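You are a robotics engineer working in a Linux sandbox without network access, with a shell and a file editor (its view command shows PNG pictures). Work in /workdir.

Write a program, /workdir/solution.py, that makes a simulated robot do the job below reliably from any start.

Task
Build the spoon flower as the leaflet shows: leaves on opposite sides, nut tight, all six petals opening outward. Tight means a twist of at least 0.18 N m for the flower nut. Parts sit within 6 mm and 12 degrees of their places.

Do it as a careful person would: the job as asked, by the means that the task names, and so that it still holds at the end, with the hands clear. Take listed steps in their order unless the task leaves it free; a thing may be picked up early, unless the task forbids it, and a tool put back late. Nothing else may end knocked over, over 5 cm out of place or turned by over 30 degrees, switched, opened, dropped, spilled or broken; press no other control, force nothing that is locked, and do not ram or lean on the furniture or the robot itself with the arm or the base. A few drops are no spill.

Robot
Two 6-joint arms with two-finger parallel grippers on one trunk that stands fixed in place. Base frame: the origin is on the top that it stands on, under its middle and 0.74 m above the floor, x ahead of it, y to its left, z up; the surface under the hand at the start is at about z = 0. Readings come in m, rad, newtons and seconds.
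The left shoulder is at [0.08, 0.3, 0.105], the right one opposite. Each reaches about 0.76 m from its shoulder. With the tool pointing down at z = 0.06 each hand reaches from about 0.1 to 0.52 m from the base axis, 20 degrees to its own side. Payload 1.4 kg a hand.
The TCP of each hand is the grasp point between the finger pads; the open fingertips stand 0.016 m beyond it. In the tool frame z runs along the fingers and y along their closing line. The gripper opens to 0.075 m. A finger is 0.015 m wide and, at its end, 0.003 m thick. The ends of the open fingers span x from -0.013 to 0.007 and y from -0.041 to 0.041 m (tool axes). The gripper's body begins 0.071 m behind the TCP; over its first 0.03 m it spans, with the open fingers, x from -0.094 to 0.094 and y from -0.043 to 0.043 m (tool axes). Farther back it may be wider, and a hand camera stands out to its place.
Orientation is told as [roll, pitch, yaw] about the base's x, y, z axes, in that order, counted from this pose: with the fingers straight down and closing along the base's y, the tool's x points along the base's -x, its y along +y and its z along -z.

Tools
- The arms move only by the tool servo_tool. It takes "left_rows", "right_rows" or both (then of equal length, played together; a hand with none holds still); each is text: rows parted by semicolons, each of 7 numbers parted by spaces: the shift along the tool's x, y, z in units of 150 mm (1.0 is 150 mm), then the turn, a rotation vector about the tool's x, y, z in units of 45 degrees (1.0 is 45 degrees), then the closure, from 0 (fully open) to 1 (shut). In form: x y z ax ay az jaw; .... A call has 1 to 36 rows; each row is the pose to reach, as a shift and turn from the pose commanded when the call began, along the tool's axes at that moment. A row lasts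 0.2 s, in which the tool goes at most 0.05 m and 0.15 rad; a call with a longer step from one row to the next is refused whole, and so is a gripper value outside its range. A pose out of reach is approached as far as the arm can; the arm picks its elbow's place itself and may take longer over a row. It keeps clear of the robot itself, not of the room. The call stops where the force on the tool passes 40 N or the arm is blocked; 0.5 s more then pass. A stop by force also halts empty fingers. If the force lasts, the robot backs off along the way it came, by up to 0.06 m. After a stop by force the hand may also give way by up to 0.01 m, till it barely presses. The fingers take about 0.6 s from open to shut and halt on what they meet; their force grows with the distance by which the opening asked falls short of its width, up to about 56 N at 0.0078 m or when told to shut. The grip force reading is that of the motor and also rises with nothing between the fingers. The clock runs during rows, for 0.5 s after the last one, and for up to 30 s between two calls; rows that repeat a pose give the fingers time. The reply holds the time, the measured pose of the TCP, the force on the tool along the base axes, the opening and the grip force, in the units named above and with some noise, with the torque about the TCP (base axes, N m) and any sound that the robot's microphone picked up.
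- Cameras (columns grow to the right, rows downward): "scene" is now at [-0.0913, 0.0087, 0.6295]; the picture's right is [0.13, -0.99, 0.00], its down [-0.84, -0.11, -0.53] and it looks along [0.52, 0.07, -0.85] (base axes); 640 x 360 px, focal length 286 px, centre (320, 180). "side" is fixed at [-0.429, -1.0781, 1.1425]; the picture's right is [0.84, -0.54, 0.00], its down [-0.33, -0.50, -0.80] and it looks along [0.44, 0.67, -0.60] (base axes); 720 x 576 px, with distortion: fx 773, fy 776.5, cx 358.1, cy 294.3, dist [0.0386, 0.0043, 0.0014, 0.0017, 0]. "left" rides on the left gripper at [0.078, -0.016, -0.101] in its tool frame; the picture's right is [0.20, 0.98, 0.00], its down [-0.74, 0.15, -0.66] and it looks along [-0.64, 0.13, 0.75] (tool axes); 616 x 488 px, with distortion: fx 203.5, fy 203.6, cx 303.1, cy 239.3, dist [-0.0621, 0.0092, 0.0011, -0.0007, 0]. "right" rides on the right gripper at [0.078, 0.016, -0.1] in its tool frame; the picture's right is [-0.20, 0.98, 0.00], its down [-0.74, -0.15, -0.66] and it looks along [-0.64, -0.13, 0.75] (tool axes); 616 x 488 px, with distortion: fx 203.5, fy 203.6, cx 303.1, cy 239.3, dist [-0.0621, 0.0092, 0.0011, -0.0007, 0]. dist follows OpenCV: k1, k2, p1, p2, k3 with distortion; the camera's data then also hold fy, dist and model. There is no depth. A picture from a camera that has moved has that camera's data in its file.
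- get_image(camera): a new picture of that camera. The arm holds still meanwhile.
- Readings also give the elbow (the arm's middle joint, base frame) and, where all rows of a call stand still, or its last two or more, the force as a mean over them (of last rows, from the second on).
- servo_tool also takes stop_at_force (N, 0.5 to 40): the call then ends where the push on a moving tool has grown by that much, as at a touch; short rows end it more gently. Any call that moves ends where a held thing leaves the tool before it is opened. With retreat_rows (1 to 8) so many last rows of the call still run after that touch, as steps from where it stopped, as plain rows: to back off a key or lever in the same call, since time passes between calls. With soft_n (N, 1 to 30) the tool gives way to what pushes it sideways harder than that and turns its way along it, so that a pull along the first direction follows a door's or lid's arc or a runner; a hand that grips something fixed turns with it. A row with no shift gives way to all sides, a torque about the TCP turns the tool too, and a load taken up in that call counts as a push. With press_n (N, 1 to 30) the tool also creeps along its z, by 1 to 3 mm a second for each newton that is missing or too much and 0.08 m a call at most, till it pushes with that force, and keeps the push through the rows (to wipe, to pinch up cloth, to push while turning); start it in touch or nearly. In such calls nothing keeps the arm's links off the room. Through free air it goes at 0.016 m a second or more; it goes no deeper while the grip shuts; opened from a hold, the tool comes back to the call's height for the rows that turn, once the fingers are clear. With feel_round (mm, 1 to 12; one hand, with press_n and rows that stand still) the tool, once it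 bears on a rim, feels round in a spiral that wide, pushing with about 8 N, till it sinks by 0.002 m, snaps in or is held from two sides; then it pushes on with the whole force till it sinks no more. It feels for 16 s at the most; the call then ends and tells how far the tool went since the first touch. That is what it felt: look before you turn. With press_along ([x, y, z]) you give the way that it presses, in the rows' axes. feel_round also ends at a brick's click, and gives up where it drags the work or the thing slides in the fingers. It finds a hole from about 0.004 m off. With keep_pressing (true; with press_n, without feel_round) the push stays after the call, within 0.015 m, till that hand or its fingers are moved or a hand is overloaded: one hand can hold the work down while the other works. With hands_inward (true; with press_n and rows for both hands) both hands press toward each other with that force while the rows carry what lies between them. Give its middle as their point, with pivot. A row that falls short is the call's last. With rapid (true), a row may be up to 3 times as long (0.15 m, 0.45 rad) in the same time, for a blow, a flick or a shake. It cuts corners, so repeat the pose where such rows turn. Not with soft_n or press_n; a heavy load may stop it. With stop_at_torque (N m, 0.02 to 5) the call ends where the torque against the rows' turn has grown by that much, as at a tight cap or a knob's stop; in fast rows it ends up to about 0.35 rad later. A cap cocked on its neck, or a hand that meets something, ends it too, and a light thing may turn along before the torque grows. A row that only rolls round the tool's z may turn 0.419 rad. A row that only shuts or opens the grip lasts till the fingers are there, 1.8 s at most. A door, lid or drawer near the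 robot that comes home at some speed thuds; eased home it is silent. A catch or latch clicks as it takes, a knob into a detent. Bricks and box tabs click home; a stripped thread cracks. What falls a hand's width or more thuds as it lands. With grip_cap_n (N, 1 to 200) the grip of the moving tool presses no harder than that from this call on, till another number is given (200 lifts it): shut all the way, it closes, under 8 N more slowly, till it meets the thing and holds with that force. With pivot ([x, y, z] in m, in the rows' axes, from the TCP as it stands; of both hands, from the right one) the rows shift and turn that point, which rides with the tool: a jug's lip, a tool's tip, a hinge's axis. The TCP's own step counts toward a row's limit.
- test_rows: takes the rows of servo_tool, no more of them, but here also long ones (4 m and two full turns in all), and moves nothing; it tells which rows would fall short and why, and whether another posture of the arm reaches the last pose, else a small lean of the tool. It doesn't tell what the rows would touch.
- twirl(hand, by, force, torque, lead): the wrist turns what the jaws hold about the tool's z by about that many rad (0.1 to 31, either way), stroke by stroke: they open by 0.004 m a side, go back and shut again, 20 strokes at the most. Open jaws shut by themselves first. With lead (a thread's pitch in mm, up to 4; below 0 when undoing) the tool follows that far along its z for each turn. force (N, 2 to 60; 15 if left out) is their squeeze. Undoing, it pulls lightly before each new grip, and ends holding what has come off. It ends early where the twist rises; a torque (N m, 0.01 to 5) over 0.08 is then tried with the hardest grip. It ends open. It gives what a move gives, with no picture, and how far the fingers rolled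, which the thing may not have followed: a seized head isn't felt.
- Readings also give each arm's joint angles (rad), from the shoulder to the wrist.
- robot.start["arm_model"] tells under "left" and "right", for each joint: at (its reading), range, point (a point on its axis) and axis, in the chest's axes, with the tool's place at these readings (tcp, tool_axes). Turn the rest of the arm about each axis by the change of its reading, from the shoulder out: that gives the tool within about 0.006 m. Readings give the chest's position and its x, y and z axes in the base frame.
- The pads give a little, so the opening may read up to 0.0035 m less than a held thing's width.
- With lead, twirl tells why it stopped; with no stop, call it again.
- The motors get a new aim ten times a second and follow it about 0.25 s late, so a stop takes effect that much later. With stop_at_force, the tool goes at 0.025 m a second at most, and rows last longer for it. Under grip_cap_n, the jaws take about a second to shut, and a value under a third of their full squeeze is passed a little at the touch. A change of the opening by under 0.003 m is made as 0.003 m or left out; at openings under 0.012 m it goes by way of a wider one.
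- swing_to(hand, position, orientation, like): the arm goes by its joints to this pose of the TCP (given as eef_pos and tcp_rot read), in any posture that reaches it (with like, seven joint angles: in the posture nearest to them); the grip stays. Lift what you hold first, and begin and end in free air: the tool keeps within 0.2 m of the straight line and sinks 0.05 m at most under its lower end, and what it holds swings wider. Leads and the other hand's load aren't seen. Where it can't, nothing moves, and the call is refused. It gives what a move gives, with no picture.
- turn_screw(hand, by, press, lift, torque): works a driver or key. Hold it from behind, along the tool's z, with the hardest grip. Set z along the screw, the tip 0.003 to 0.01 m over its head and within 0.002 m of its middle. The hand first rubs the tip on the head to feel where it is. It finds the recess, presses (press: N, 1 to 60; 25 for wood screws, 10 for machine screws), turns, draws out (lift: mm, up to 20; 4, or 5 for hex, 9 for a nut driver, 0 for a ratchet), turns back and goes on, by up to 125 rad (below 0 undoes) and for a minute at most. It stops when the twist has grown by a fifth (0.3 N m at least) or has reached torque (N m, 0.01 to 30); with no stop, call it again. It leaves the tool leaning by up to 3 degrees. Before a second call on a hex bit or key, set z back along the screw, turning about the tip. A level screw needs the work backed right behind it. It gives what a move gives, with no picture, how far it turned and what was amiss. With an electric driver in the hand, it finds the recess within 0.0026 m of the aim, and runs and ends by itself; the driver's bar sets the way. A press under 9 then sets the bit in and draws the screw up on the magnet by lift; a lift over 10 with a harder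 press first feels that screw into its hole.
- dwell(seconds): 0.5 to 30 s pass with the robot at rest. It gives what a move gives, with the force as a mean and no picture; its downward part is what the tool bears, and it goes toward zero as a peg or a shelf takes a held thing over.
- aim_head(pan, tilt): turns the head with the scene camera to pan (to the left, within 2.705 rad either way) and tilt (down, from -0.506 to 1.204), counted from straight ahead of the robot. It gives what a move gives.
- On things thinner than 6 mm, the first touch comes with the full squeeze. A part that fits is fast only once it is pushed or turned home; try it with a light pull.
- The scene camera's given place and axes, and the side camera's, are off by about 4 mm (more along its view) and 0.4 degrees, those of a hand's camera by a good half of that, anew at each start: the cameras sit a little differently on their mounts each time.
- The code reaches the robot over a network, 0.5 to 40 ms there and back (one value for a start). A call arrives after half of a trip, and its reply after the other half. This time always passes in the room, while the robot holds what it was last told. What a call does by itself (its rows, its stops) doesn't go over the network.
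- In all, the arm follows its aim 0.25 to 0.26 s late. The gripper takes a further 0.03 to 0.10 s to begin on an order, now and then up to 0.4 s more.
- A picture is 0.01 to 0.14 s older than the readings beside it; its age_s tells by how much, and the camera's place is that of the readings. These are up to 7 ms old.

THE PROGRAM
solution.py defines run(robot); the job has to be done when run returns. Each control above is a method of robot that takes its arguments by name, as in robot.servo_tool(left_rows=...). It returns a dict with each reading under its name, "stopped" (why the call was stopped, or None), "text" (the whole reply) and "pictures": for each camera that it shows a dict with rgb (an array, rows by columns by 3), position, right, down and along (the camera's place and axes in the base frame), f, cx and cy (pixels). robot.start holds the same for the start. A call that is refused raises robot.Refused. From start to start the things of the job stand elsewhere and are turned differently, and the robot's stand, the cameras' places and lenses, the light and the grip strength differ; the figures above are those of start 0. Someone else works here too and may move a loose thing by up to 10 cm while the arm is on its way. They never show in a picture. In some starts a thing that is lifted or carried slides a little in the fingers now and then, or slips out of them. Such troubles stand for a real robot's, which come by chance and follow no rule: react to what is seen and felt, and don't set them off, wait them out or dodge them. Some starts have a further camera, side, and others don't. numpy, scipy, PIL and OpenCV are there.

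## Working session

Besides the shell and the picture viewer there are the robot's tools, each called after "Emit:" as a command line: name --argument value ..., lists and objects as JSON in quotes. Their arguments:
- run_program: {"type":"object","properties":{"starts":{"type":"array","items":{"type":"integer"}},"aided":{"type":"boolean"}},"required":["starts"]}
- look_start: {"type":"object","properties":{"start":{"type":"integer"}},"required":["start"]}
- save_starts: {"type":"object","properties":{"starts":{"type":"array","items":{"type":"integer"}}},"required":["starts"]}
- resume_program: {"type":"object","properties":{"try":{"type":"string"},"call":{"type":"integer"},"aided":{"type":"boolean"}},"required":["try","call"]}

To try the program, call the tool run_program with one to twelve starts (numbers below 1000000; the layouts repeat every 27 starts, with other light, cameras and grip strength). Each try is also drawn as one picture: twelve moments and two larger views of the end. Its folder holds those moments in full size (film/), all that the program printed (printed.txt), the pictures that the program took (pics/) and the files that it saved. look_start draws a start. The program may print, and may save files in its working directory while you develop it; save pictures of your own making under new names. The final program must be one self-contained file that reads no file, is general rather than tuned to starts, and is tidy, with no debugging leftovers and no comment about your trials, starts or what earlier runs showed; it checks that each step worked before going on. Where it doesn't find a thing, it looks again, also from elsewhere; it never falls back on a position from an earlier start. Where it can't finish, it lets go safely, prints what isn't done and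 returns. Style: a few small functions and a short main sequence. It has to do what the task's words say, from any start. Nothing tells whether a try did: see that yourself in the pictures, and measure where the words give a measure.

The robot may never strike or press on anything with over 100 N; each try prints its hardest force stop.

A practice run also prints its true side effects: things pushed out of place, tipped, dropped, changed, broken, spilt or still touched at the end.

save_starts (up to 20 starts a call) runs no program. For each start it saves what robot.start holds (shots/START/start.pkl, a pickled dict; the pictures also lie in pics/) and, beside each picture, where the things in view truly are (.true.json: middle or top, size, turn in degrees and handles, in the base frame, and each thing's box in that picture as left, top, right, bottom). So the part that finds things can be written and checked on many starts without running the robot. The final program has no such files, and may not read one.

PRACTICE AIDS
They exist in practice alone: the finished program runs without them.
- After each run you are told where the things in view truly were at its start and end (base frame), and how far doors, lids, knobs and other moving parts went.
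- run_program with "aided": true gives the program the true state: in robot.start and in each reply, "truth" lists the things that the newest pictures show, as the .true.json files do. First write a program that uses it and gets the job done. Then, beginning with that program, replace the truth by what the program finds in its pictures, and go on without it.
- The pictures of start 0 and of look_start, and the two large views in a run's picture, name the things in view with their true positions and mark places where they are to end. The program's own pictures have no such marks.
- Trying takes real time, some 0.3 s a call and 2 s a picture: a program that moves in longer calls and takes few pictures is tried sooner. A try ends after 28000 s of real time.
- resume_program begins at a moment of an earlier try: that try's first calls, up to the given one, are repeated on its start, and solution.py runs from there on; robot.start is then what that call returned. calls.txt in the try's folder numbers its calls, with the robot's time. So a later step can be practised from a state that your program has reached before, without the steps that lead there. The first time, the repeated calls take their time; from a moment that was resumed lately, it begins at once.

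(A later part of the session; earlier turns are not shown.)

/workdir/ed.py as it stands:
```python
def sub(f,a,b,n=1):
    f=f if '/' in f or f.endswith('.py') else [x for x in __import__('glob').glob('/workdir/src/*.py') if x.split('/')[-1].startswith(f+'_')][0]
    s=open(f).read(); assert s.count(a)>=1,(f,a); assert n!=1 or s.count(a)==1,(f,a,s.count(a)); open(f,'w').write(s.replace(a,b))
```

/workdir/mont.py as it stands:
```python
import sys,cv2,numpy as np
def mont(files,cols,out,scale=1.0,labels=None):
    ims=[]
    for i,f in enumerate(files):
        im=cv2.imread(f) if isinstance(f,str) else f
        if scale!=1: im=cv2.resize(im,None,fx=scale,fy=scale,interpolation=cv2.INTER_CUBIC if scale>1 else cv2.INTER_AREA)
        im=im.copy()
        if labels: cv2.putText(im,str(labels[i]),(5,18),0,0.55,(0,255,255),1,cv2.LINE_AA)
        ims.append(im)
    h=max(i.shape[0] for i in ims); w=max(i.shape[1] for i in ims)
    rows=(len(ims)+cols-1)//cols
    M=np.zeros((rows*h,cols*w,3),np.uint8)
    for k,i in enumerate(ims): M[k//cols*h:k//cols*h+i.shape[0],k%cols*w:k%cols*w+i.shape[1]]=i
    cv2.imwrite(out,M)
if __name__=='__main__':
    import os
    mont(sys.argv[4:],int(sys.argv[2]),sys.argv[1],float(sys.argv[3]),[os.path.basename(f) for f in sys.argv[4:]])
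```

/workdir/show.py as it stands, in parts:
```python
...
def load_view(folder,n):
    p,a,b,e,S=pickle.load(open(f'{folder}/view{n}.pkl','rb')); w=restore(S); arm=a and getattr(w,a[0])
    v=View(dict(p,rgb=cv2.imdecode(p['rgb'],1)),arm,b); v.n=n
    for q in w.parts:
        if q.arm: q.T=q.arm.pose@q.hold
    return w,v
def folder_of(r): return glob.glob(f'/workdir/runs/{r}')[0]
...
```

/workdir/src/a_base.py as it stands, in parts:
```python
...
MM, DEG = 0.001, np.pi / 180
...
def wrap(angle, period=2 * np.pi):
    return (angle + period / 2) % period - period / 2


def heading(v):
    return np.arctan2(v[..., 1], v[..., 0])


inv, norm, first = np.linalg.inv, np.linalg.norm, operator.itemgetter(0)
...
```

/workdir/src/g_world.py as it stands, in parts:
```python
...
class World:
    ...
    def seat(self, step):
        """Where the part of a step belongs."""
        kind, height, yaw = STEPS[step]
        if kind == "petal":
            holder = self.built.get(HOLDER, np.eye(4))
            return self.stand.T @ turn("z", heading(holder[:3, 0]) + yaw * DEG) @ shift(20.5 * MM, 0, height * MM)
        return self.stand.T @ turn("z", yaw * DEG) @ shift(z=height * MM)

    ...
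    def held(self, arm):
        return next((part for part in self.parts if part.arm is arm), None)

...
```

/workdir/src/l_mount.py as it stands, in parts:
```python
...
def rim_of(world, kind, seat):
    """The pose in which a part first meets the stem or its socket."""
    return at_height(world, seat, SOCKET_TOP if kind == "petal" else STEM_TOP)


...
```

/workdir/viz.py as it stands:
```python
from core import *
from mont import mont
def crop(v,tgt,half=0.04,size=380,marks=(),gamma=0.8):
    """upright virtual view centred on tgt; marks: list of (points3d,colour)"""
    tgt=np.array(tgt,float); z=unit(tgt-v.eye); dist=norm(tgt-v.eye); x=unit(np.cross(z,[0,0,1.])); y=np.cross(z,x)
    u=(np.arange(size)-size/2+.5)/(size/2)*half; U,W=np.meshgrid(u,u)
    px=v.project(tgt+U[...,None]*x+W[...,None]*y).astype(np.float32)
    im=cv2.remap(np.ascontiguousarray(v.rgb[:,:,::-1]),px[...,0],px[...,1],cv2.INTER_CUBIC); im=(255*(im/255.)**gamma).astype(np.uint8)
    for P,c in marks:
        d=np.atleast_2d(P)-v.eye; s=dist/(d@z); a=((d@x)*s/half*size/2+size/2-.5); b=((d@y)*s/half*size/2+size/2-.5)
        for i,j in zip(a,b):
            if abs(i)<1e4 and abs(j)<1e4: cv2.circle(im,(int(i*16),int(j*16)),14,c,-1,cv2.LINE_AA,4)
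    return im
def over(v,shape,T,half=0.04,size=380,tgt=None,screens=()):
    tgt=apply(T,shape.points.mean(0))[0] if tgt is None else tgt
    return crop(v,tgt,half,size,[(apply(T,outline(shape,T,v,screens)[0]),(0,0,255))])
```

```bash
cd /workdir; cat runs/044_start25/log.txt | cut -c1-240
```

```text
    8 c319 v0 MOUNT 2 sleeve
    9 c319 v0   take left sleeve [138.88  71.57  19.66] tilt 45 rel 45 merit 11.6
   20 c332 v1    closed [72 72] gap 15.8 moved [-0.94 -0.92 -0.25 -0.08  0.12  0.77] miss [ 1.07 -0.    0.29]
   24 c335 v1   enter [-33.56  -8.2   95.62  48.82   1.06   1.05]
   32 c343 v3    measure [53 51 56 56 73] off [-0.07 -0.52  8.73  0.03 -0.21  0.03] hold [-0.8  0.7  0.5 -0.   0.   0. ] true-seen [-0.4  -0.37 -1.23] yaw -57.0/148 tilt 0/0.2
   39 c349 v5    measure [55 54 52 57 72] off [-0.07 -0.34  4.21 -0.   -0.04  0.01] hold [ 0.4 -0.3  0.6 -0.  -0.   0. ] true-seen [-0.25 -0.25 -1.71] yaw -57.0/148 tilt 0/0.0
   42 c352 v7    measure [57 56 50 47 70] off [ 0.54 -0.44 -4.21 -0.09 -0.04  0.03] hold [ 0.   0.7 -0.6 -0.   0.   0. ] true-seen [ 0.23 -0.63 -1.29] yaw -57.0/148 tilt 0/0.1
   67 c373 v7   lowered [-0.27 -0.13  9.16 -0.14  0.61  0.11] [2.3 1.9 1.2 0.8 1.2 0.9 1.2 1.6 1.5 2.2 2.7 4.3 2.8 4.6 5.  4.7 4.7 5.5 5.3]
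   79 c386 v9    closer [(7, 'r', 0.12), (8, 'l', 0.13)] 10
   80 c386 v9   confirm 2 True [58 72 72 72 71 72 73 72] [-0.    0.    0.    0.    0.    3.69] true-seen [ 0.  -1.   0.5] yaw -57.0/148 tilt 1/0.0
   80 c386 v9   mounted 72
   80 c386 v9 MOUNT 3 leaf
   80 c386 v9   better place right 1
   80 c386 v9   take right leaf [194.37 144.17  11.79] tilt 12 rel 25 merit 5.2
   95 c404 v10    closed [60 61] gap 17.2 moved [-0.91 -0.63 -0.19 -0.   -0.25 -0.1 ] miss [ 0.49 -0.    1.48]
   97 c405 v10   put right [241.15  74.56   3.08]
  105 c412 v10   take left leaf [205.18 100.31  11.54] tilt 48 rel 30 merit 7.7
  115 c426 v11    closed [30 35] gap 17.2 moved [-0.27 -0.39  0.29  0.    0.25  0.26] miss [ 0.45  0.   -0.23]
  119 c429 v11   enter [-29.83   8.07  76.35  70.46  17.14  30.37]
  130 c438 v13    measure [29 19 21 27 41 23 21 39] off [ 2.99 -0.24 11.01  0.3  -0.28  0.18] hold [-0.2  1.4 -2.7 -0.   0.   0. ] true-seen [-0.47 -0.91 -2.55] yaw 89.0/88 tilt 1/0.4
  137 c444 v15    measure [12 18 19 29 42 30 25 42] off [ 0.14  0.2   6.19 -0.11  0.09 -0.04] hold [ 0.4 -0.  -0.1 -0.   0.   0. ] true-seen [ 0.07 -0.22 -2.48] yaw 89.0/88 tilt 0/0.1
  141 c447 v17    measure [2 19 20 29 41 21 22 45] off [ 0.58  0.67 -5.56  0.07 -0.07  0.13] hold [ 0.3 -0.3 -0.4 -0.   0.   0. ] true-seen [ 0.57 -0.61 -1.84] yaw 89.0/88 tilt 1/0.1
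  170 c464 v17   lowered [ 1.14  0.78  4.98 -0.06 -0.14  0.22] [ 1.8 -0.5  1.6  2.9  2.7  1.   1.3  0.3  0.8  0.6  1.4  1.4  0.5]
  177 c473 v19    closer [(17, 'l', 0.13), (18, 'l', 0.12)] 6
  178 c473 v19   confirm 3 True [35 42 33 34 38 33 38 35] [0.  0.  0.  0.  0.  0.9] true-seen [-1.15  1.96 -2.35] yaw 90.0/88 tilt 3/0.0
  178 c473 v19   mounted 99
  178 c473 v19 MOUNT 4 sleeve
  179 c473 v19   take left sleeve [302.39 -24.19  28.92] tilt 45 rel 45 merit 11.6
  192 c488 v20    closed [70 70] gap 15.8 moved [ 0.36  0.18 -0.25  0.05  0.01 -0.08] miss [ 0.14 -0.    0.64]
  195 c491 v20   enter [-32.45  -8.88  96.24  48.6    4.62   4.76]
  202 c497 v22    measure [51 47 43 54 70] off [-0.37 -0.08  8.36 -0.37 -0.11 -0.16] hold [-0.1  1.   0.7 -0.   0.   0. ] true-seen [-0.3  -0.27 -1.86] yaw 72.0/-132 tilt 1/0.4
  208 c502 v24    measure [50 52 44 54 58] off [-0.57 -0.18  4.58  0.03 -0.   -0.09] hold [0.3 0.7 0.3 0.  0.  0. ] true-seen [-0.24 -0.55 -1.08] yaw 72.0/-132 tilt 0/0.0
  210 c505 v26    measure [52 53 57 60 55] off [ 0.2   0.54 -6.19  0.03  0.    0.14] hold [ 0.1 -0.9  0.1  0.   0.  -0. ] true-seen [-0.26 -0.5  -1.31] yaw 73.0/-132 tilt 0/0.0
  222 c517 v26   lowered [-0.47  0.2   1.54  0.23  0.24 -0.13] [0.7 1.3 1.8 0.8 1.7 0.5 0.8 0.6 1.4 0.1 1.7 2.7]
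  230 c526 v28    closer [(26, 'l', 0.12), (27, 'l', 0.13)] 6
  231 c526 v28   confirm 4 True [65 64 65 52 64 65 64 64] [-0.   -0.    0.    0.    0.   -2.24] true-seen [ 0.   0.  -0.5] yaw 72.0/-132 tilt 2/0.0
  231 c526 v28   mounted 53
  231 c526 v28 MOUNT 5 holder
  231 c526 v28   take left holder [ 312.71 -253.27    9.48] tilt 40 rel 40 merit 11.2
  243 c543 v29    closed [34 48] gap 47.9 moved [ 2.54 -0.26 -0.36  0.02  0.    0.03] miss [ 0.42 -0.    1.47]
  247 c546 v29   enter [-41.96   1.15  86.27  61.59 -22.67 -31.14]
  252 c550 v30    measure [43 36 29 35 49 36 34 49] off [ 0.49 -1.2   8.02 -0.35 -0.2  -0.11] hold [ 0.  -0.4  0.   0.  -0.  -0. ] true-seen [ 1.95  0.21 -2.52] yaw 28.0/-152 tilt 1/0.4
  255 c553 v31    measure [43 36 29 36 50 36 32 50] off [ 0.39  0.02  5.15 -0.01 -0.08 -0.12] hold [-0.2 -0.  -0.1  0.  -0.  -0. ] true-seen [ 2.33  0.2  -2.65] yaw 28.0/-152 tilt 0/0.1
  258 c555 v32    measure [57 49 52] off [ 1.43 -0.85 -0.63  0.64  0.12 -0.15] hold [-0.   0.2 -0.   0.  -0.   0. ] true-seen [ 1.73 -0.15 -1.87] yaw 28.0/-152 tilt 1/0.7
  267 c561 v33    measure [59 26 30 35 48 37 29 48] off [-1.01  0.87  5.25 -0.08 -0.03  0.12] hold [ 0.1 -0.8  0.   0.  -0.  -0. ] true-seen [ 1.69  0.3  -2.75] yaw 28.0/-152 tilt 0/0.1
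  273 c566 v34    measure [42 36 30 36 50 38 31 50] off [-0.73 -0.62  4.55 -0.08 -0.03  0.12] hold [ 0.3  0.4  0.1  0.  -0.  -0. ] true-seen [ 1.64  0.12 -2.05] yaw 28.0/-152 tilt 0/0.1
  276 c568 v35    measure [42 35 30 36 49 39 30 49] off [-0.2  -0.66  4.94 -0.01 -0.08 -0.07] hold [-0.1  0.4 -0.1  0.  -0.  -0. ] true-seen [ 2.12  0.32 -2.44] yaw 28.0/-152 tilt 0/0.1
  279 c570 v36    measure [60 60 50] off [-0.89  0.98  1.62  1.08  0.65  0.04] hold [ 0.   0.2  0.   0.  -0.  -0. ] true-seen [ 1.92  0.34 -2.12] yaw 29.0/-152 tilt 1/1.3
  287 c576 v37    measure [28 20 30 37 50 35 28 50] off [ 1.06  0.09  3.69 -0.14 -0.12 -0.05] hold [ 0.3 -1.   0.2  0.   0.   0. ] true-seen [ 1.86  0.6  -2.19] yaw 28.0/-152 tilt 0/0.2
  290 c578 v38    measure [60 63 51] off [ 1.65 -0.37 -6.25 -0.16  0.03 -0.04] hold [ 0.   0.7 -0.   0.  -0.  -0. ] true-seen [ 2.62  0.48 -2.25] yaw 28.0/-152 tilt 0/0.2
  300 c584 v38   lowered [ 1.11 -0.84  1.26  0.12 -0.03 -0.14] [ 0.6  0.1  0.  -0.1 -0.8  2.5]
  308 c594 v40    closer [(38, 'r', 0.13), (39, 'r', 0.13)] 7
  310 c594 v40   confirm 5 True [56 56 44 51 55 56 56 45] [-0.   -0.    0.    0.    0.   -0.39] true-seen [ 0.   0.  -0.5] yaw 28.0/-152 tilt 0/0.0
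  310 c594 v40   mounted 79
  310 c594 v40 MOUNT 6 disc
  312 c594 v40   better place right 1
  312 c594 v40   take right disc [ 517.1  -216.58    4.88] tilt 10 rel 10 merit 5.5
  324 c608 v41    closed [73 74] gap 30.7 moved [-0.38 -0.53  0.15 -0.03  0.03 -0.23] miss [-0.07 -0.    1.56]
  325 c609 v41   put right [196.66  50.36   0.  ]
  336 c615 v41   take left disc [198.14  51.99   4.  ] tilt 25 rel 25 merit 8.0
  350 c633 v42    closed [59 63] gap 28.7 moved [-1.84 -0.08  0.33 -0.1   0.01  0.96] miss [ 0.39  0.   -0.07]
  355 c636 v42   enter [-33.6    8.68  72.64  72.74   3.93   5.23]
  360 c640 v43    measure [50 50 78] off [-0.2  -1.69  7.87 -0.2  -0.6   0.05] hold [-0.6  0.4 -0.2 -0.   0.   0. ] true-seen [ 0.43 -0.59 -1.37] yaw 101.0/168 tilt 1/0.6
  367 c645 v44    measure [48 51 75] off [-0.42 -0.18  5.51  0.1   0.01 -0.13] hold [-0.2  0.6 -0.1 -0.   0.   0. ] true-seen [-0.44 -0.1  -2.01] yaw 100.0/168 tilt 0/0.1
  370 c647 v45    measure [45 48 67] off [ 0.02  0.03 -4.66 -0.04  0.09 -0.  ] hold [ 0. -0. -0.  0.  0. -0.] true-seen [ 0.03  0.02 -1.84] yaw 101.0/168 tilt 0/0.1
  374 c650 v45   lowered [ 0.1   0.29  2.26 -0.04  0.21  0.02] [0.9 1.3 3.4]
  382 c658 v47    closer [(45, 'r', 0.13), (46, 'r', 0.13)] 7
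  384 c658 v47   confirm 6 True [59 59 53 57 56 57 56 57] [ 0.   -0.    0.    0.    0.    3.27] true-seen [ 0.   0.  -0.5] yaw 100.0/168 tilt 0/0.0
  384 c658 v47   mounted 73
  384 c658 v47 MOUNT 7 nut
  384 c658 v47   take left nut [461.54  94.69  12.36] tilt 30 rel 30 merit 10.3
  396 c673 v48    closed [70 71] gap 25.1 moved [-1.37  0.24 -0.36 -0.18 -0.29  0.54] miss [ 0.81 -0.    1.27]
  400 c677 v48   enter [-34.4    5.63  77.41  67.85   0.45  -0.42]
  411 c685 v50    measure [47 50 36 42 65] off [-0.25 -0.13 10.05 -0.42  0.24 -0.09] hold [-1.2  0.3 -0.7 -0.   0.   0. ] true-seen [ 0.03 -0.2  -1.55] yaw 101.0/-92 tilt 0/0.5
  417 c691 v52    measure [24 24 38 40 69] off [-0.39  0.13  5.36  0.06 -0.07  0.13] hold [-0.1 -0.2  0.5 -0.  -0.   0. ] true-seen [-0.13  0.6  -1.86] yaw 101.0/-92 tilt 0/0.1
  422 c694 v54    measure [22 23 43 39 53] off [ 1.27  0.85 -2.73  0.35 -0.26  0.13] hold [-0.7 -0.2  0.4  0.   0.  -0. ] true-seen [-0.74  1.23 -1.77] yaw 101.0/-92 tilt 0/0.4
  437 c699 v54   lowered [ 1.09  1.01  1.28  0.45 -0.32  0.24] [2.5]
  445 c708 v56    closer [(54, 'r', 0.14), (55, 'r', 0.12)] 6
  446 c708 v56   confirm 7 True [63 64 64 62 61 64 64 66] [-0.   -0.    0.    0.    0.    5.93] true-seen [ 0.   0.  -0.5] yaw 101.0/-92 tilt 0/0.0
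  446 c708 v56   mounted 63
  446 c708 v56 TIGHTEN
  664 c843 v56 STOP servo_tool stopped in row 4 (left hand): the torque grew by the amount asked; the commanded pose is now the measured one {'left_contact_force': [-0.6, 1.3, 0.7], 'left_wrist_torque': [0.0, 0.02, -0.13], 'left_finger_forc
  674 c850 v56 STOP servo_tool stopped in row 16 (left hand): the torque grew by the amount asked; the commanded pose is now the measured one {'left_contact_force': [-0.6, 1.3, -0.1], 'left_wrist_torque': [-0.16, -0.01, 0.01], 'left_finger_
  684 c860 v58    closer [(56, 'r', 0.13), (57, 'r', 0.12)] 6
  685 c860 v58   confirm 7 True [66 67 67 68 67 68 68 64] [-0.   -0.    0.    0.    0.    9.36] true-seen [ 0.   0.  -0.5] yaw 80.0/-92 tilt 0/0.0
  693 c867 v60    closer [(58, 'r', 0.12), (59, 'l', 0.13)] 7
  695 c867 v60   confirm 5 True [51 51 38 43 51 50 44 30] [ 0.   -0.    0.    0.    0.   -3.51] true-seen [ 0.  -0.  -0.5] yaw 24.0/-152 tilt 0/0.0
  695 c867 v60   tight 249
  695 c867 v60 MOUNT 8 petal
  697 c867 v60   better place left 1
  697 c867 v60   take left petal [450.39 284.31  13.61] tilt 38 rel 96 merit 7.7
  708 c879 v61    closed [59 60] gap 5.0 moved [ 0.25  1.16  0.88  0.75 -0.27 -0.37] miss [0.97 0.   1.06]
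  709 c880 v61   put left [176.09 -37.83  -0.34]
  724 c890 v61   take right petal [163.86 -79.59   2.43] tilt 28 rel 30 merit 8.5
  736 c906 v62    closed [23 45] gap 5.0 moved [-1.99  2.03 -2.23  0.75 -0.06 -0.47] miss [-0.37 -0.   -0.51]
  737 c907 v62   hand over
  738 c907 v62    meeting [243.25 -27.46  62.32] rel 55 1
  755 c921 v63    closed [45 49] gap 6.3 moved [ 0.31  0.91  0.49  0.03 -0.06 -1.92] miss [0.28 0.   1.04]
  758 c925 v63   enter [-56.43 -20.18 109.01  39.87 -17.53  37.41]
  791 c938 v66    measure [12 21 30 36 37 36 37 25] off [  5.15 -30.58  13.24 -22.46   1.12  16.93] hold [-1.2 -1.6  3.2 -0.8 28.   1.3] true-seen [ 8.14 -8.61 -2.11] yaw -155.0/-139 tilt 2/22.4
  806 c949 v69    measure [24 40 45 37 36 35 40 39] off [ -1.08  29.85  10.85  19.9    1.7  -17.13] hold [  4.7   2.4   1.3   1.  -26.1   2. ] true-seen [-1.03 -0.06 -0.23] yaw -170.0/-172 tilt 22/19.9
  821 c962 v72    measure [18 13 25 37 41 38 35 43] off [-0.13  0.54  4.35  0.58  0.5  -1.28] hold [ 0.6 -0.4 -0.8  0.  -1.5  0.8] true-seen [ 0.49 -1.35 -0.42] yaw -154.0/-157 tilt 2/0.8
  840 c972 v75    measure [24 11 32 39 44 40 35 37] off [ 0.5   1.13  7.7   1.46 -0.47  3.14] hold [-2.8  0.4 -0.5 -1.9  0.6 -2.8] true-seen [-0.17 -0.92 -1.13] yaw -152.0/-152 tilt 2/1.5
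  856 c983 v78    measure [38 27 27 33 44 31 29 44] off [ 0.04 -0.17  5.67  0.29  0.18  0.5 ] hold [-0.2  0.2 -0.4 -0.6  0.1 -0.4] true-seen [ 0.41 -0.26 -1.86] yaw -156.0/-155 tilt 0/0.3
  873 c991 v81    measure [20 38 28 36 45 42 36 44] off [-0.63  0.52  0.55  0.16  0.93 -1.7 ] hold [ 0.7 -0.4 -0.   0.6 -0.5  1.8] true-seen [ 0.24 -1.34 -1.47] yaw -156.0/-157 tilt 0/0.9
  891 c1003 v84    measure [22 21 28 35 42 41 37 42] off [ 0.82  0.15  4.25 -0.73 -0.41 -1.15] hold [ 0.5  0.   0.1  1.2 -0.1  0.7] true-seen [ 0.6   0.28 -1.65] yaw -154.0/-157 tilt 1/0.8
  910 c1014 v87    measure [35 34 28 40 42 37 43 41] off [ 0.44 -0.3   5.01  0.85  0.01 -0.64] hold [ 0.9 -0.5 -1.3  0.1 -1.   0.1] true-seen [ 1.04 -0.96 -2.25] yaw -153.0/-156 tilt 1/0.9
  927 c1024 v90    measure [20 20 30 40 45 41 37 44] off [ 0.48 -0.23  5.81  0.94 -0.48  0.28] hold [ 0.6  0.3 -0.3 -0.2 -0.4 -0.9] true-seen [ 1.65 -1.77 -1.23] yaw -152.0/-155 tilt 0/1.1
  941 c1032 v93    measure [18 26 27 39 44 37 35 39] off [-1.24 -0.23  5.38  0.88  0.56 -0.65] hold [ 1.4  0.5 -0.8 -0.4 -1.   0.4] true-seen [ 1.82 -2.47 -1.43] yaw -152.0/-156 tilt 1/1.0
  965 c1040 v96    measure [22 20 28 42 38 41 34 44] off [-0.98  1.06  0.58 -0.39  0.49  1.01] hold [-1.1 -0.3  1.4 -0.2  1.7  0.2] true-seen [ 0.89 -2.89 -1.65] yaw -151.0/-155 tilt 1/0.6
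  982 c1051 v99    measure [23 24 32 38 41 38 38 43] off [ 1.15 -0.08  4.68  0.95 -0.48  0.68] hold [ 0.4  0.1 -0.6 -0.4 -0.4 -1.2] true-seen [ 1.14 -2.23 -2.1 ] yaw -152.0/-155 tilt 1/1.1
  997 c1059 v102    measure [21 33 29 37 44 39 37 43] off [ 1.78  1.3  -3.78  0.1  -0.07 -0.17] hold [-0.8  0.2  0.3  0.3 -0.   0.2] true-seen [ 1.28 -1.36 -2.5 ] yaw -153.0/-156 tilt 2/0.1
 1003 c1062 v102   lowered [0.17 0.87 2.14 0.44 0.06 0.01] [-0.5  2.   3.3]
 1015 c1074 v104    closer [(102, 'l', 0.13), (103, 'r', 0.12)] 10
 1017 c1074 v104   confirm 8 True [48 53 53 50 44 52 53 52] [0.21 0.5  1.81 0.4  3.95 2.36] true-seen [-1.81 -2.15 -0.76] yaw -154.0/-156 tilt 4/0.0
 1017 c1074 v104   mounted 322
 1017 c1074 v104 MOUNT 9 petal
 1019 c1074 v104   better place left 1
 1019 c1074 v104   take left petal [429.1  385.59   4.62] tilt 13 rel 48 merit 5.4
 1029 c1086 v105    closed [31 26] gap 5.0 moved [-0.61  1.08 -0.17  0.75  0.36 -0.53] miss [0.91 0.   0.42]
 1030 c1087 v105   put left [172.35 -63.09  -0.34]
 1045 c1098 v105   take left petal [133.62 -81.75   2.43] tilt 2 rel 60 merit 10.6
 1057 c1113 v106    closed [47 47] gap 34.7 moved [-0.71  0.76 -1.16  0.45  0.05 -0.17] miss [ 0.06  0.   -0.35]
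 1062 c1117 v106   enter [-32.62 -12.19 107.71  24.94   4.24   4.14]
 1075 c1127 v109    measure [11 8 21 32 47 23 22 41] off [-3.7  -0.42  7.94 -1.    0.68  0.95] hold [ 3.2  0.6 -1.7 -0.2  0.4 -1.3] true-seen [ 1.13 -0.58 -0.94] yaw -35.0/-35 tilt 2/1.2
 1085 c1134 v112    measure [6 23 27 31 48 26 29 49] off [ 0.88  0.27  5.84 -0.08  0.14 -0.63] hold [-0.8 -0.   0.4  0.5  0.1  0.2] true-seen [-0.04  0.27 -1.04] yaw -36.0/-36 tilt 2/0.2
 1095 c1143 v115    measure [23 36 30 34 42 43 51] off [-1.08 -0.14  3.89  0.13  0.64  0.04] hold [ 0.1 -0.4  0.2 -0.1  0.5  0.1] true-seen [ 0.48 -0.42 -0.92] yaw -35.0/-36 tilt 2/0.7
 1109 c1153 v118    measure [6 15 27 29 49 24 28 49] off [ 0.32  0.83  6.01  0.21 -0.53 -0.14] hold [-0.4 -0.5 -0.6  0.1 -0.4  0.2] true-seen [ 0.47  0.24 -1.45] yaw -36.0/-36 tilt 1/0.6
 1120 c1162 v121    measure [28 37 29 33 43 42 50] off [-0.89  0.63  3.61 -0.14  1.08  0.56] hold [ 0.4  0.8  0.2 -0.3  1.  -0.3] true-seen [ 0.42 -0.07 -0.47] yaw -35.0/-35 tilt 1/1.1
 1133 c1168 v124    measure [13 16 30 35 44 30 24 46] off [ 2.45  0.41 -0.27  0.18 -0.73  0.03] hold [-0.3  0.4  0.2  0.2 -0.3  0.2] true-seen [ 0.04  0.69 -2.24] yaw -35.0/-36 tilt 1/0.7
 1146 c1178 v127    measure [28 37 30 37 44 43 50] off [-0.63 -0.27  5.8   0.46  0.49  0.85] hold [ 0.7 -0.2 -0.2 -0.9  0.6  0. ] true-seen [ 0.22 -0.18 -0.89] yaw -35.0/-35 tilt 1/0.7
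 1158 c1187 v130    measure [29 37 44 43 27 36 54] off [-0.13 -0.63  5.21 -0.53 -0.11 -1.34] hold [-0.8 -0.  -0.4  1.4 -0.2  0.1] true-seen [ 0.42  0.28 -1.51] yaw -36.0/-37 tilt 1/0.5
< truncated lines 133-154 >
... 0.61 -0.31] hold [-0.1  0.4 -0.1  0.3  0.4 -0.3] true-seen [ 0.21 -0.79  0.02] yaw 80.0/84 tilt 6/0.9
 1337 c1330 v159    measure [38 42 47 49 34 36 55] off [ 0.74 -0.07  6.57  0.7   0.31  0.36] hold [-1.1  0.5 -0.  -0.5  0.4 -0.7] true-seen [ 0.5  -1.53 -0.71] yaw 81.0/85 tilt 5/0.8
 1349 c1342 v162    measure [38 40 38 38 45 46 59] off [ 0.62 -1.5   5.15 -0.34  0.12  1.47] hold [-0.3  0.5 -0.3 -1.  -1.1 -0.5] true-seen [-0.82 -2.25 -1.36] yaw 81.0/86 tilt 6/0.4
 1358 c1352 v165    measure [37 43 46 48 37 39 59] off [ 0.16  0.03  5.05 -0.13  0.2   1.  ] hold [ 0.6  0.3 -0.2 -0.6 -0.7 -0.4] true-seen [-0.56 -1.96 -0.23] yaw 79.0/85 tilt 6/0.2
 1371 c1360 v168    measure [37 40 38 39 45 49 55] off [-0.3   1.05  1.41  0.33  0.38  0.4 ] hold [-0.2 -0.1 -0.4 -0.5  0.9 -0.8] true-seen [-0.03 -1.68 -0.53] yaw 78.0/85 tilt 6/0.5
 1383 c1371 v171    measure [35 37 46 49 38 40 54] off [ 1.32 -1.53  5.54 -1.34 -0.53  0.14] hold [ 0.3 -0.2 -0.3  0.2 -0.9  0.8] true-seen [ 0.31 -1.53 -0.97] yaw 78.0/85 tilt 7/1.4
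 1394 c1380 v174    measure [35 41 38 39 44 45 54] off [ 0.49 -0.29  3.67 -0.49  0.15  0.51] hold [ 1.2 -0.2 -0.1  0.1 -0.9 -0.1] true-seen [ 0.16 -2.24  0.13] yaw 78.0/85 tilt 5/0.5
 1404 c1387 v177    measure [34 18 29 41 51 39 26 50] off [-0.97  2.35  0.06  1.58  0.79 -0.75] hold [ 0.3 -0.7  0.7 -0.1  2.3 -1. ] true-seen [ 1.07 -1.27 -0.02] yaw 77.0/84 tilt 6/1.8
 1416 c1398 v180    measure [27 8 36 48 51 37 26 49] off [ 0.78  0.99  6.18  0.32 -0.2   1.08] hold [-0.5  0.3 -0.7 -1.2 -0.  -0.3] true-seen [ 2.09 -1.39 -0.51] yaw 78.0/85 tilt 7/0.4
 1427 c1408 v183    measure [24 21 42 44 50 40 35 50] off [ 0.43  0.36  3.98 -0.37 -0.08  0.88] hold [ 0.3  0.5 -0.4 -0.5 -0.9  0. ] true-seen [ 1.86 -1.09 -0.26] yaw 77.0/85 tilt 7/0.4
 1439 c1418 v186    measure [11 23 35 40 45 41 29 46] off [ 0.37  0.2   5.05 -0.82 -0.51  2.09] hold [ 0.3 -0.5 -0.4 -1.5 -1.7  0.1] true-seen [ 1.46 -1.79 -0.47] yaw 76.0/86 tilt 7/1.0
 1450 c1428 v189    measure [15 19 38 39 51 46 32 51] off [ 0.45 -0.08  6.05 -1.44 -0.23 -0.32] hold [ 0.5 -0.4 -0.6  0.6 -1.   0.9] true-seen [ 1.72 -1.   -0.37] yaw 74.0/84 tilt 6/1.5
 1459 c1434 v192    measure [21 15 37 48 50 44 31 52] off [-0.12  0.75  0.84  0.82  0.5  -1.13] hold [-0.6  0.4  0.6  0.6  1.8 -0.4] true-seen [ 1.79 -1.82 -0.91] yaw 74.0/83 tilt 5/1.0
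 1473 c1445 v195    measure [34 40 44 44 36 37 50] off [-1.26 -0.12  6.3   0.05  0.11 -2.98] hold [-0.5  0.5  1.3  2.2  1.7  0.8] true-seen [ 0.91 -1.3  -0.51] yaw 75.0/81 tilt 6/0.1
 1483 c1455 v198    measure [37 40 36 36 46 44 57] off [-0.53  0.18  5.1   0.69  0.02 -0.48] hold [-0.8 -0.2  0.6  0.2  0.8 -0.1] true-seen [ 0.61 -1.07 -1.34] yaw 78.0/84 tilt 6/0.7
 1492 c1462 v201    measure [33 39 46 42 38 41 54] off [-1.24  0.23  1.49  0.04  0.38 -0.67] hold [-0.2  0.2  0.2  0.   1.1 -0.2] true-seen [ 0.06 -1.64 -0.61] yaw 78.0/84 tilt 6/0.4
 1504 c1473 v204    measure [34 39 39 40 45 39 55] off [-0.08  0.32  3.48  0.75 -0.09 -0.17] hold [ 0.4  0.4  0.2 -0.1  0.6 -0.1] true-seen [-0.22 -1.46 -0.76] yaw 78.0/84 tilt 6/0.8
 1515 c1483 v207    measure [34 39 44 40 38 38 54] off [ 0.59 -0.31  5.27 -0.09 -0.06  0.13] hold [-0.5  0.  -0.3 -0.2  0.1  0.1] true-seen [-0.27 -2.16 -0.55] yaw 79.0/85 tilt 7/0.1
 1524 c1493 v210    measure [36 37 38 39 46 43 55] off [-0.38 -0.8   4.05 -0.19  0.01 -0.09] hold [ 0.1 -0.2 -0.1  0.2 -0.2  0.1] true-seen [ 0.33 -1.19 -1.3 ] yaw 79.0/84 tilt 7/0.2
 1533 c1500 v213    measure [32 36 44 45 40 40 53] off [-1.31 -3.97  1.31 -2.15  0.31  1.27] hold [ 1.3 -0.6 -0.5 -0.5 -1.3  0.2] true-seen [ 0.01 -1.3  -0.42] yaw 79.0/86 tilt 8/2.2
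 1546 c1510 v216    measure [19 21 41 45 48 41 27 45] off [ 1.63  2.6   4.94  2.31 -0.12  0.86] hold [-0.4  0.2  0.1 -1.6  1.4 -0.9] true-seen [ 1.21 -1.32 -0.22] yaw 78.0/85 tilt 6/2.3
 1558 c1520 v219    measure [15 30 36 41 52 40 36 52] off [ 1.07  0.65  5.83 -1.32  0.34 -1.56] hold [-0.4  0.5 -0.1  1.8 -0.3  0.6] true-seen [-0.18 -2.02 -0.96] yaw 77.0/83 tilt 8/1.4
 1569 c1527 v222    measure [34 37 42 42 44 43 54] off [-0.71  1.48  1.06 -0.6   0.34 -0.7 ] hold [-0.2 -0.5 -0.2  0.4  0.7  0.1] true-seen [ 0.66 -1.31 -1.2 ] yaw 78.0/84 tilt 7/0.7
 1582 c1538 v225    measure [30 38 43 44 39 39 53] off [-0.47 -0.91  3.89 -1.73 -0.62  0.32] hold [ 0.6  0.4  0.3  0.2 -1.4  0.9] true-seen [-0.57 -1.78 -0.35] yaw 79.0/85 tilt 7/1.8
 1594 c1548 v228    measure [24 23 37 41 53 42 30 48] off [-1.71  2.97  5.85  1.12  0.26 -0.04] hold [-0.3 -0.4 -0.2 -0.2  0.7 -0.5] true-seen [ 0.35 -1.32 -1.01] yaw 78.0/84 tilt 5/1.2
 1606 c1559 v231    measure [32 38 45 43 37 37 56] off [-1.44  1.52  6.16  0.08  0.04 -0.3 ] hold [ 0.4  0.1 -0.1  0.2  0.4  0.1] true-seen [ 0.49 -1.36 -1.4 ] yaw 79.0/84 tilt 6/0.1
 1615 c1568 v234    measure [33 39 39 39 42 38 56] off [-1.07  0.55  5.36  0.19  0.22 -0.18] hold [-0.5  0.2  0.4  0.1  0.3 -0.1] true-seen [ 0.44 -0.75 -1.53] yaw 79.0/84 tilt 6/0.3
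 1626 c1575 v237    measure [32 34 44 43 38 41 55] off [-0.43  1.38  0.67  0.8   0.41 -0.32] hold [-0.6  0.2  0.5 -0.2  1.5 -0.5] true-seen [ 0.75 -1.55 -0.77] yaw 78.0/84 tilt 6/0.9
 1640 c1586 v240    measure [35 41 37 39 47 42 54] off [-1.19 -0.95  3.56 -0.73 -0.14  0.4 ] hold [ 0.8 -0.2 -0.5  0.  -0.9  0.2] true-seen [-0.2  -1.32 -0.86] yaw 78.0/85 tilt 7/0.7
 1650 c1593 v243    measure [33 33 46 43 31 40 54] off [-2.08 -3.49  2.06 -0.58  0.52  0.04] hold [-0.4  0.   0.3 -0.2  0.7 -0.5] true-seen [ 0.09 -1.6  -1.12] yaw 78.0/84 tilt 7/0.8
 1660 c1603 v246    measure [32 37 32 44 46 42 51] off [ 0.28 -1.19  5.33 -1.29  0.08  0.58] hold [ 0.8 -0.8 -0.9  0.  -1.3  0.1] true-seen [-0.17 -1.95 -1.55] yaw 78.0/85 tilt 7/1.3
 1672 c1612 v249    measure [27 26 34 38 51 47 29 51] off [ 2.06 -0.92  4.28  0.48 -0.32  0.68] hold [ 0.1  0.3 -0.1 -0.7 -0.  -0. ] true-seen [ 0.82 -1.37 -0.65] yaw 77.0/85 tilt 5/0.6
 1684 c1623 v252    measure [35 41 38 41 42 42 51] off [ 1.23 -0.19  5.81  0.29 -0.27 -1.04] hold [-0.4  0.2  0.1  0.7  0.8  0.4] true-seen [ 1.15 -1.6  -1.16] yaw 77.0/83 tilt 6/0.4
 1696 c1634 v255    measure [34 39 44 42 38 44 55] off [ 0.95 -1.14  4.64 -0.24  0.23  0.39] hold [ 0.4 -0.1 -0.7 -0.1 -0.4 -0.2] true-seen [ 1.05 -1.64 -1.82] yaw 78.0/85 tilt 6/0.3
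 1706 c1641 v258    measure [35 35 39 41 45 41 52] off [-2.08 -3.05  2.03 -0.83  0.77 -0.11] hold [ 0.3 -0.6  0.1 -0.1  0.4 -0.3] true-seen [ 1.62 -0.81 -1.  ] yaw 77.0/84 tilt 7/1.1
 1708 c1642 v258 FAILED in enter the petal does not go in ['enter'] [] []
 1709 c1643 v258   enter [-18.14 -36.3  134.07   8.19   9.34 -29.27]
 1720 c1653 v261    measure [28 13 27 37 49 42 27 49] off [ 1.15 -1.74  8.45 -2.07 -1.18  0.77] hold [ 0.6 -0.5 -0.2 -0.1 -2.   1.6] true-seen [ 0.86 -0.98 -1.09] yaw 78.0/85 tilt 6/2.4
 1730 c1662 v264    measure [34 39 41 40 41 46 50] off [ 0.05  2.27  4.35  1.29  0.27 -3.41] hold [-0.6  0.5  1.3  2.2  2.7  0.3] true-seen [ 1.18 -0.82 -0.49] yaw 77.0/81 tilt 3/1.3
 1740 c1671 v267    measure [31 40 41 45 44 42 50] off [ 0.26 -1.19  5.59  0.25 -0.02  0.1 ] hold [-0.4  0.6  0.8 -0.3  0.3 -0.2] true-seen [-0.34 -0.75 -0.85] yaw 80.0/84 tilt 5/0.2
 1749 c1680 v270    measure [32 38 44 42 41 48 51] off [-0.75  0.55  4.69  0.08 -0.04  0.44] hold [ 0.5 -0.7 -0.6 -0.2 -0.2 -0. ] true-seen [ 0.72 -0.92 -0.96] yaw 80.0/85 tilt 5/0.1
 1759 c1689 v273    measure [27 38 41 48 44 40 51] off [-0.47  0.18  5.11  0.28  0.2  -0.19] hold [ 0.1 -0.4  0.4 -0.   0.3 -0.2] true-seen [-0.04 -1.29 -0.29] yaw 79.0/84 tilt 5/0.3
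 1767 c1695 v276    measure [24 16 32 41 48 43 30 47] off [-0.36  0.85  0.4   0.06  0.44 -1.23] hold [-0.1  0.6  0.6  0.5  1.3 -0.1] true-seen [ 0.38 -0.6  -0.5 ] yaw 80.0/83 tilt 6/0.4
 1778 c1705 v279    measure [36 39 38 45 44 41 50] off [ 0.4  -0.4   6.69 -0.19  0.11 -0.14] hold [-0.8  0.3  0.2  0.2  0.1  0.1] true-seen [-0.38 -1.07 -0.9 ] yaw 81.0/84 tilt 6/0.2
 1788 c1714 v282    measure [34 38 42 43 38 43 50] off [ 0.36 -1.66  4.35 -2.35 -0.72  0.01] hold [ 0.7 -0.2 -0.7  0.7 -1.9  1.4] true-seen [-1.09 -0.51  0.17] yaw 81.0/84 tilt 6/2.5
 1798 c1723 v285    measure [14 12 25 34 50 43 29 50] off [-0.15  1.11  4.22 -0.32 -0.26  0.46] hold [ 0.5 -0.8 -0.8 -0.1 -0.7  0.2] true-seen [ 0.5  -0.46 -0.57] yaw 81.0/85 tilt 3/0.4
 1808 c1732 v288    measure [34 40 46 43 35 42 51] off [ 0.61  0.39  7.41  0.79  0.27 -0.49] hold [-1.1  0.6  0.3  0.1  1.1 -0.4] true-seen [-0.38 -0.38 -1.57] yaw 80.0/84 tilt 3/0.8
 1817 c1738 v291    measure [34 41 39 48 41 40 51] off [-1.44 -0.45  0.84 -0.86  0.68 -0.06] hold [ 0.7  0.  -0.4  0.2 -0.2 -0.2] true-seen [ 1.18 -0.66 -0.85] yaw 81.0/84 tilt 4/1.1
 1828 c1748 v294    measure [33 40 44 40 48 50 51] off [ 0.85 -0.54  5.53 -0.79 -0.52  0.66] hold [-0.1 -0.4 -0.4 -0.5 -1.2  0.5] true-seen [ 0.16 -1.15 -0.97] yaw 81.0/85 tilt 4/0.9
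 1838 c1757 v297    measure [32 41 50 50 39 41 52] off [ 0.12  0.5   4.56  0.19  0.04 -0.15] hold [ 0.6  0.4  0.3  0.   0.2 -0. ] true-seen [ 0.29 -0.81  0.2 ] yaw 80.0/84 tilt 3/0.2
 1848 c1766 v300    measure [34 41 38 41 41 49 52] off [ 0.73  0.98  6.59  0.64  0.03 -0.55] hold [-0.2 -0.5  0.3  0.   0.9  0.1] true-seen [ 0.28 -0.41 -0.83] yaw 80.0/84 tilt 3/0.6
 1858 c1775 v303    measure [21 28 40 37 48 36 28 45] off [ 1.29 -0.14  4.22 -0.11 -0.56 -1.82] hold [-0.  -0.1  0.4  1.3  1.   1.1] true-seen [ 0.21 -0.47 -0.68] yaw 81.0/83 tilt 3/0.6
 1867 c1781 v306    measure [32 41 40 40 36 44 52] off [ 0.23  0.32 -0.71  0.45  0.95  0.98] hold [-0.1  0.7  0.3 -1.   0.1 -1.1] true-seen [ 0.29 -0.52 -0.21] yaw 82.0/85 tilt 3/1.1
 1879 c1792 v309    measure [31 42 38 49 44 41 51] off [-0.12  2.01  5.11  1.33  0.02 -0.83] hold [-0.7 -0.2  0.2  0.   1.6 -0.2] true-seen [-0.15 -0.6  -0.34] yaw 81.0/84 tilt 4/1.3
 1888 c1801 v312    measure [35 43 42 35 34 45 51] off [-0.88 -0.14  5.18 -0.71  0.11  0.66] hold [ 0.3 -0.   0.  -0.3 -1.  -0.1] true-seen [-0.37 -0.88 -0.39] yaw 82.0/85 tilt 5/0.7
 1898 c1810 v315    measure [32 41 38 49 42 38 53] off [ 0.26  1.74  4.3   0.67  0.14 -0.1 ] hold [-0.1  0.4  0.2 -0.   0.6 -0.4] true-seen [ 0.22 -1.1  -0.5 ] yaw 81.0/84 tilt 5/0.7
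 1907 c1819 v318    measure [34 41 42 36 37 41 50] off [ 0.64  0.17  6.62 -1.15 -0.35  0.02] hold [-0.1 -0.  -0.2  0.2 -0.7  0.6] true-seen [-0.11 -1.14 -0.99] yaw 81.0/84 tilt 5/1.2
 1915 c1825 v321    measure [33 37 40 50 40 42 53] off [-1.09  1.36  0.28 -0.08  0.6  -0.53] hold [ 0.2 -0.1 -0.3  0.3  1.  -0.3] true-seen [ 1.28 -0.06 -0.32] yaw 81.0/84 tilt 5/0.6
 1927 c1834 v324    measure [33 41 43 40 35 48 51] off [-0.64 -1.07  3.45 -0.72 -0.2   0.62] hold [-0.  -0.1 -0.4 -0.2 -1.2  0.2] true-seen [ 0.69 -0.83 -0.77] yaw 82.0/85 tilt 5/0.7
 1934 c1842 v327    measure [32 41 37 48 40 40 51] off [-1.11 -1.11  4.48 -1.63 -0.23  1.19] hold [ 1.  -0.3 -0.7 -0.2 -2.1  0.3] true-seen [ 0.51 -1.4  -0.8 ] yaw 81.0/86 tilt 4/1.6
 1942 c1851 v330    measure [34 40 38 40 39 43 52] off [-0.58 -0.6   4.35  0.08 -0.32  0.55] hold [-0.1 -0.3 -0.1 -0.3 -0.6  0.3] true-seen [-0.39 -0.8  -0.72] yaw 80.0/85 tilt 2/0.3
 1949 c1858 v333    measure [36 42 40 50 40 42 52] off [-1.16  2.1   5.14  1.01  0.46 -0.2 ] hold [ 0.5  0.1 -0.5 -0.1  0.7 -0.5] true-seen [ 1.44 -0.92 -0.22] yaw 79.0/84 tilt 2/1.1
 1956 c1863 v336    measure [33 14 30 43 51 50 25 51] off [-0.63  0.77  0.07  1.26  0.44 -0.88] hold [-1.   1.2  1.   0.1  2.  -0.5] true-seen [ 0.66 -1.25 -0.16] yaw 80.0/84 tilt 3/1.3
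 1966 c1873 v339    measure [31 40 40 43 40 41 52] off [-0.48 -1.87  3.7  -0.5  -0.17  1.03] hold [ 0.3 -0.3 -0.6 -0.5 -1.2  0.2] true-seen [ 0.88 -0.92 -0.02] yaw 80.0/85 tilt 4/0.5
 1975 c1882 v342    measure [30 40 41 41 38 49 52] off [ 0.06 -1.15  4.69 -0.46  0.01  0.6 ] hold [-0.2  0.1 -0.1 -0.1 -0.9  0. ] true-seen [ 0.36 -1.63  0.06] yaw 79.0/85 tilt 3/0.5
 1982 c1888 v345    measure [30 38 38 49 42 41 50] off [-0.64 -2.02  1.24 -0.85 -0.18  0.86] hold [ 0.5 -1.1 -0.6 -0.5 -0.4  0.1] true-seen [ 0.92 -1.76 -0.56] yaw 79.0/85 tilt 4/0.9
 1991 c1898 v348    measure [33 41 42 39 47 47 51] off [ 0.43  1.7   5.84  0.94  0.17 -1.14] hold [ 0.5  0.2  1.   0.4  1.5 -0.1] true-seen [ 0.62 -1.23 -1.03] yaw 78.0/83 tilt 3/1.0
 1999 c1905 v351    measure [19 26 31 39 49 41 31 50] off [ 1.35  1.5   4.95  1.05 -0.04 -1.31] hold [-0.6  0.5  1.2  0.6  1.5  0.2] true-seen [ 0.21  0.04 -0.21] yaw 79.0/83 tilt 4/1.1
 2008 c1914 v354    measure [35 41 38 37 40 43 50] off [ 0.54  1.51  5.81  0.35  0.31 -0.07] hold [-0.5 -0.2  0.1 -0.2  0.3 -0.4] true-seen [ 0.17 -0.5  -0.96] yaw 80.0/84 tilt 5/0.5
 2013 c1920 v357    measure [35 39 38 45 44 38 50] off [ 1.73  1.06  5.01  0.04  0.05 -0.06] hold [-0.   0.4 -0.1  0.2  0.1  0. ] true-seen [-0.17 -0.49 -1.25] yaw 81.0/84 tilt 5/0.1
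 2022 c1926 v360    measure [12 14 40 43 53 44 29 44] off [-0.93  1.02 -0.05  0.66  0.93  0.19] hold [ 0.5 -0.8  0.9 -0.4  1.1 -0.9] true-seen [-0.32 -0.38  0.14] yaw 81.0/85 tilt 5/1.1
 2034 c1936 v363    measure [19 21 33 36 50 44 27 48] off [-0.46  1.27  4.08 -0.44  0.07 -0.9 ] hold [-0.1  0.8 -0.2  0.9  0.2  0.3] true-seen [ 0.27 -0.34 -0.31] yaw 81.0/83 tilt 6/0.4
 2042 c1945 v366    measure [34 42 43 39 37 44 52] off [-0.13  0.95  4.54  0.21 -0.41  0.72] hold [-0.7  0.  -0.4 -0.6 -0.4  0.2] true-seen [ 0.09 -1.34 -0.94] yaw 82.0/85 tilt 6/0.5
 2051 c1954 v369    measure [33 41 39 43 40 40 51] off [-0.66  0.05  7.5  -0.45  0.04  0.42] hold [ 0.1 -0.1  0.1 -0.2 -0.3 -0. ] true-seen [-0.45 -1.05 -0.74] yaw 81.0/85 tilt 6/0.5
 2058 c1961 v372    measure [34 41 41 38 39 51 52] off [-1.77  1.19  4.58 -0.04 -0.01 -0.56] hold [ 0.7 -0.   0.2  0.3  0.3  0.2] true-seen [ 0.18 -0.97  0.16] yaw 80.0/84 tilt 5/0.0
 2067 c1967 v375    measure [35 37 42 47 39 40 50] off [-0.78  1.   -0.27 -0.8   0.2   0.01] hold [ 0.1  0.2 -0.7  0.  -0.1  0.1] true-seen [ 0.58 -1.14  0.09] yaw 81.0/84 tilt 6/0.8
 2079 c1977 v378    measure [19 22 32 43 50 38 28 50] off [-0.46 -2.62  5.01 -0.55 -0.11  0.8 ] hold [-0.5  0.2  0.3 -0.4 -0.8  0.1] true-seen [ 0.09 -0.9  -0.3 ] yaw 81.0/85 tilt 5/0.6
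 2088 c1986 v381    measure [31 41 36 45 42 41 54] off [-1.27 -0.53  3.88  0.98 -0.04 -0.59] hold [ 0.2 -0.8  0.4  0.   1.  -0.1] true-seen [-0.25 -1.2  -0.14] yaw 80.0/84 tilt 4/1.0
 2096 c1994 v384    measure [32 41 39 41 39 49 51] off [-0.87 -1.27  5.8  -1.71 -0.21 -0.67] hold [ 0.   0.2 -0.8  1.  -1.   0.8] true-seen [ 0.71 -0.59 -0.11] yaw 80.0/84 tilt 5/1.7
 2105 c2000 v387    measure [18 9 43 44 52 51 33 51] off [-2.06 -2.35  1.88 -0.16  0.8   0.34] hold [-0.2 -0.7 -0.1 -0.4  0.6 -0.6] true-seen [ 1.03 -0.89 -0.85] yaw 81.0/85 tilt 5/0.8
 2116 c2009 v390    measure [33 39 41 36 36 46 51] off [ 1.16 -0.64  4.22  0.52 -0.34 -0.34] hold [ 0.3  0.3  0.8 -0.   0.8  0.2] true-seen [ 0.81 -0.46 -0.59] yaw 81.0/84 tilt 5/0.6
 2123 c2014 v393    measure [33 36 38 48 40 39 50] off [ 0.61 -2.17  1.78  0.36  0.77 -0.79] hold [-1.3  0.6  0.3 -0.2  1.6 -0.4] true-seen [ 0.21 -0.48 -0.76] yaw 81.0/84 tilt 6/0.9
 2124 c2015 v393 FAILED in enter the petal does not go in ['enter'] [] []
```

```bash
cd /workdir
export OMP_NUM_THREADS=1; grep -n "MOUNT\|take\|closed\|enter \|lowered\|confirm" runs/044_start25/log.txt | tail -16 | cut -c1-200; cat > t7.py <<'E'
from show import *
f=folder_of(sys.argv[1]); I=[];L=[]; half=float(sys.argv[2]); step=int(sys.argv[3])
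for n in map(int,sys.argv[4:]):
  for k in range(3):
    w,v=load_view(f,n+k); part=w.held(w.left); c=rim_of(w,'petal',w.seat(step))[:3,3]+[0,0,half/2]
    I.append(crop(v,c,half,400)); d=v.eye-c; L.append(f'{n+k} {v.arm.side} {norm(d):.2f} az{wrap(heading(d)-heading(w.seat(step)[:3,0]))/DEG:.0f} el{np.arcsin(d[2]/norm(d))/DEG:.0f}')
mont(I,3,'v/a.png',1,L)
E
python3 t7.py 044_start25 0.04 10 162 168
```

```text
120: 1029 c1086 v105    closed [31 26] gap 5.0 moved [-0.61  1.08 -0.17  0.75  0.36 -0.53] miss [0.91 0.   0.42]
122: 1045 c1098 v105   take left petal [133.62 -81.75   2.43] tilt 2 rel 60 merit 10.6
123: 1057 c1113 v106    closed [47 47] gap 34.7 moved [-0.71  0.76 -1.16  0.45  0.05 -0.17] miss [ 0.06  0.   -0.35]
124: 1062 c1117 v106   enter [-32.62 -12.19 107.71  24.94   4.24   4.14]
135: 1189 c1207 v136   lowered [ 0.27  0.89  3.61  0.17 -0.67  0.17] [1.6 4.9]
137: 1199 c1216 v138   confirm 9 True [38 55 57 55 44 55 54 54] [ 0.14  0.48  1.26 -1.42  3.56 -1.82] true-seen [ 2.81 -1.22 -0.76] yaw -34.0/-36 tilt 4/0.0
139: 1199 c1216 v138 MOUNT 10 petal
141: 1201 c1216 v138   take left petal [387.59 231.12  10.76] tilt 2 rel 44 merit 2.3
142: 1213 c1229 v139    closed [68 66] gap 34.7 moved [ 0.17  0.34  0.22  0.38  0.13 -0.77] miss [0.1  0.   1.21]
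144: 1223 c1237 v139   take right petal [159.19 129.63   2.43] tilt 14 rel 72 merit 10.6
145: 1237 c1253 v140    closed [60 62] gap 5.3 moved [ 0.12 -1.26  0.52 -0.26  0.06  0.29] miss [-0.83  0.    1.  ]
148: 1260 c1268 v141    closed [36 33] gap 6.9 moved [-2.56 -1.1  -0.92 -0.77  0.62  0.06] miss [-0.25 -0.    0.36]
149: 1265 c1274 v141   enter [-16.68 -32.37 125.76  20.37   9.75 -36.54]
189: 1708 c1642 v258 FAILED in enter the petal does not go in ['enter'] [] []
190: 1709 c1643 v258   enter [-18.14 -36.3  134.07   8.19   9.34 -29.27]
236: 2124 c2015 v393 FAILED in enter the petal does not go in ['enter'] [] []
```

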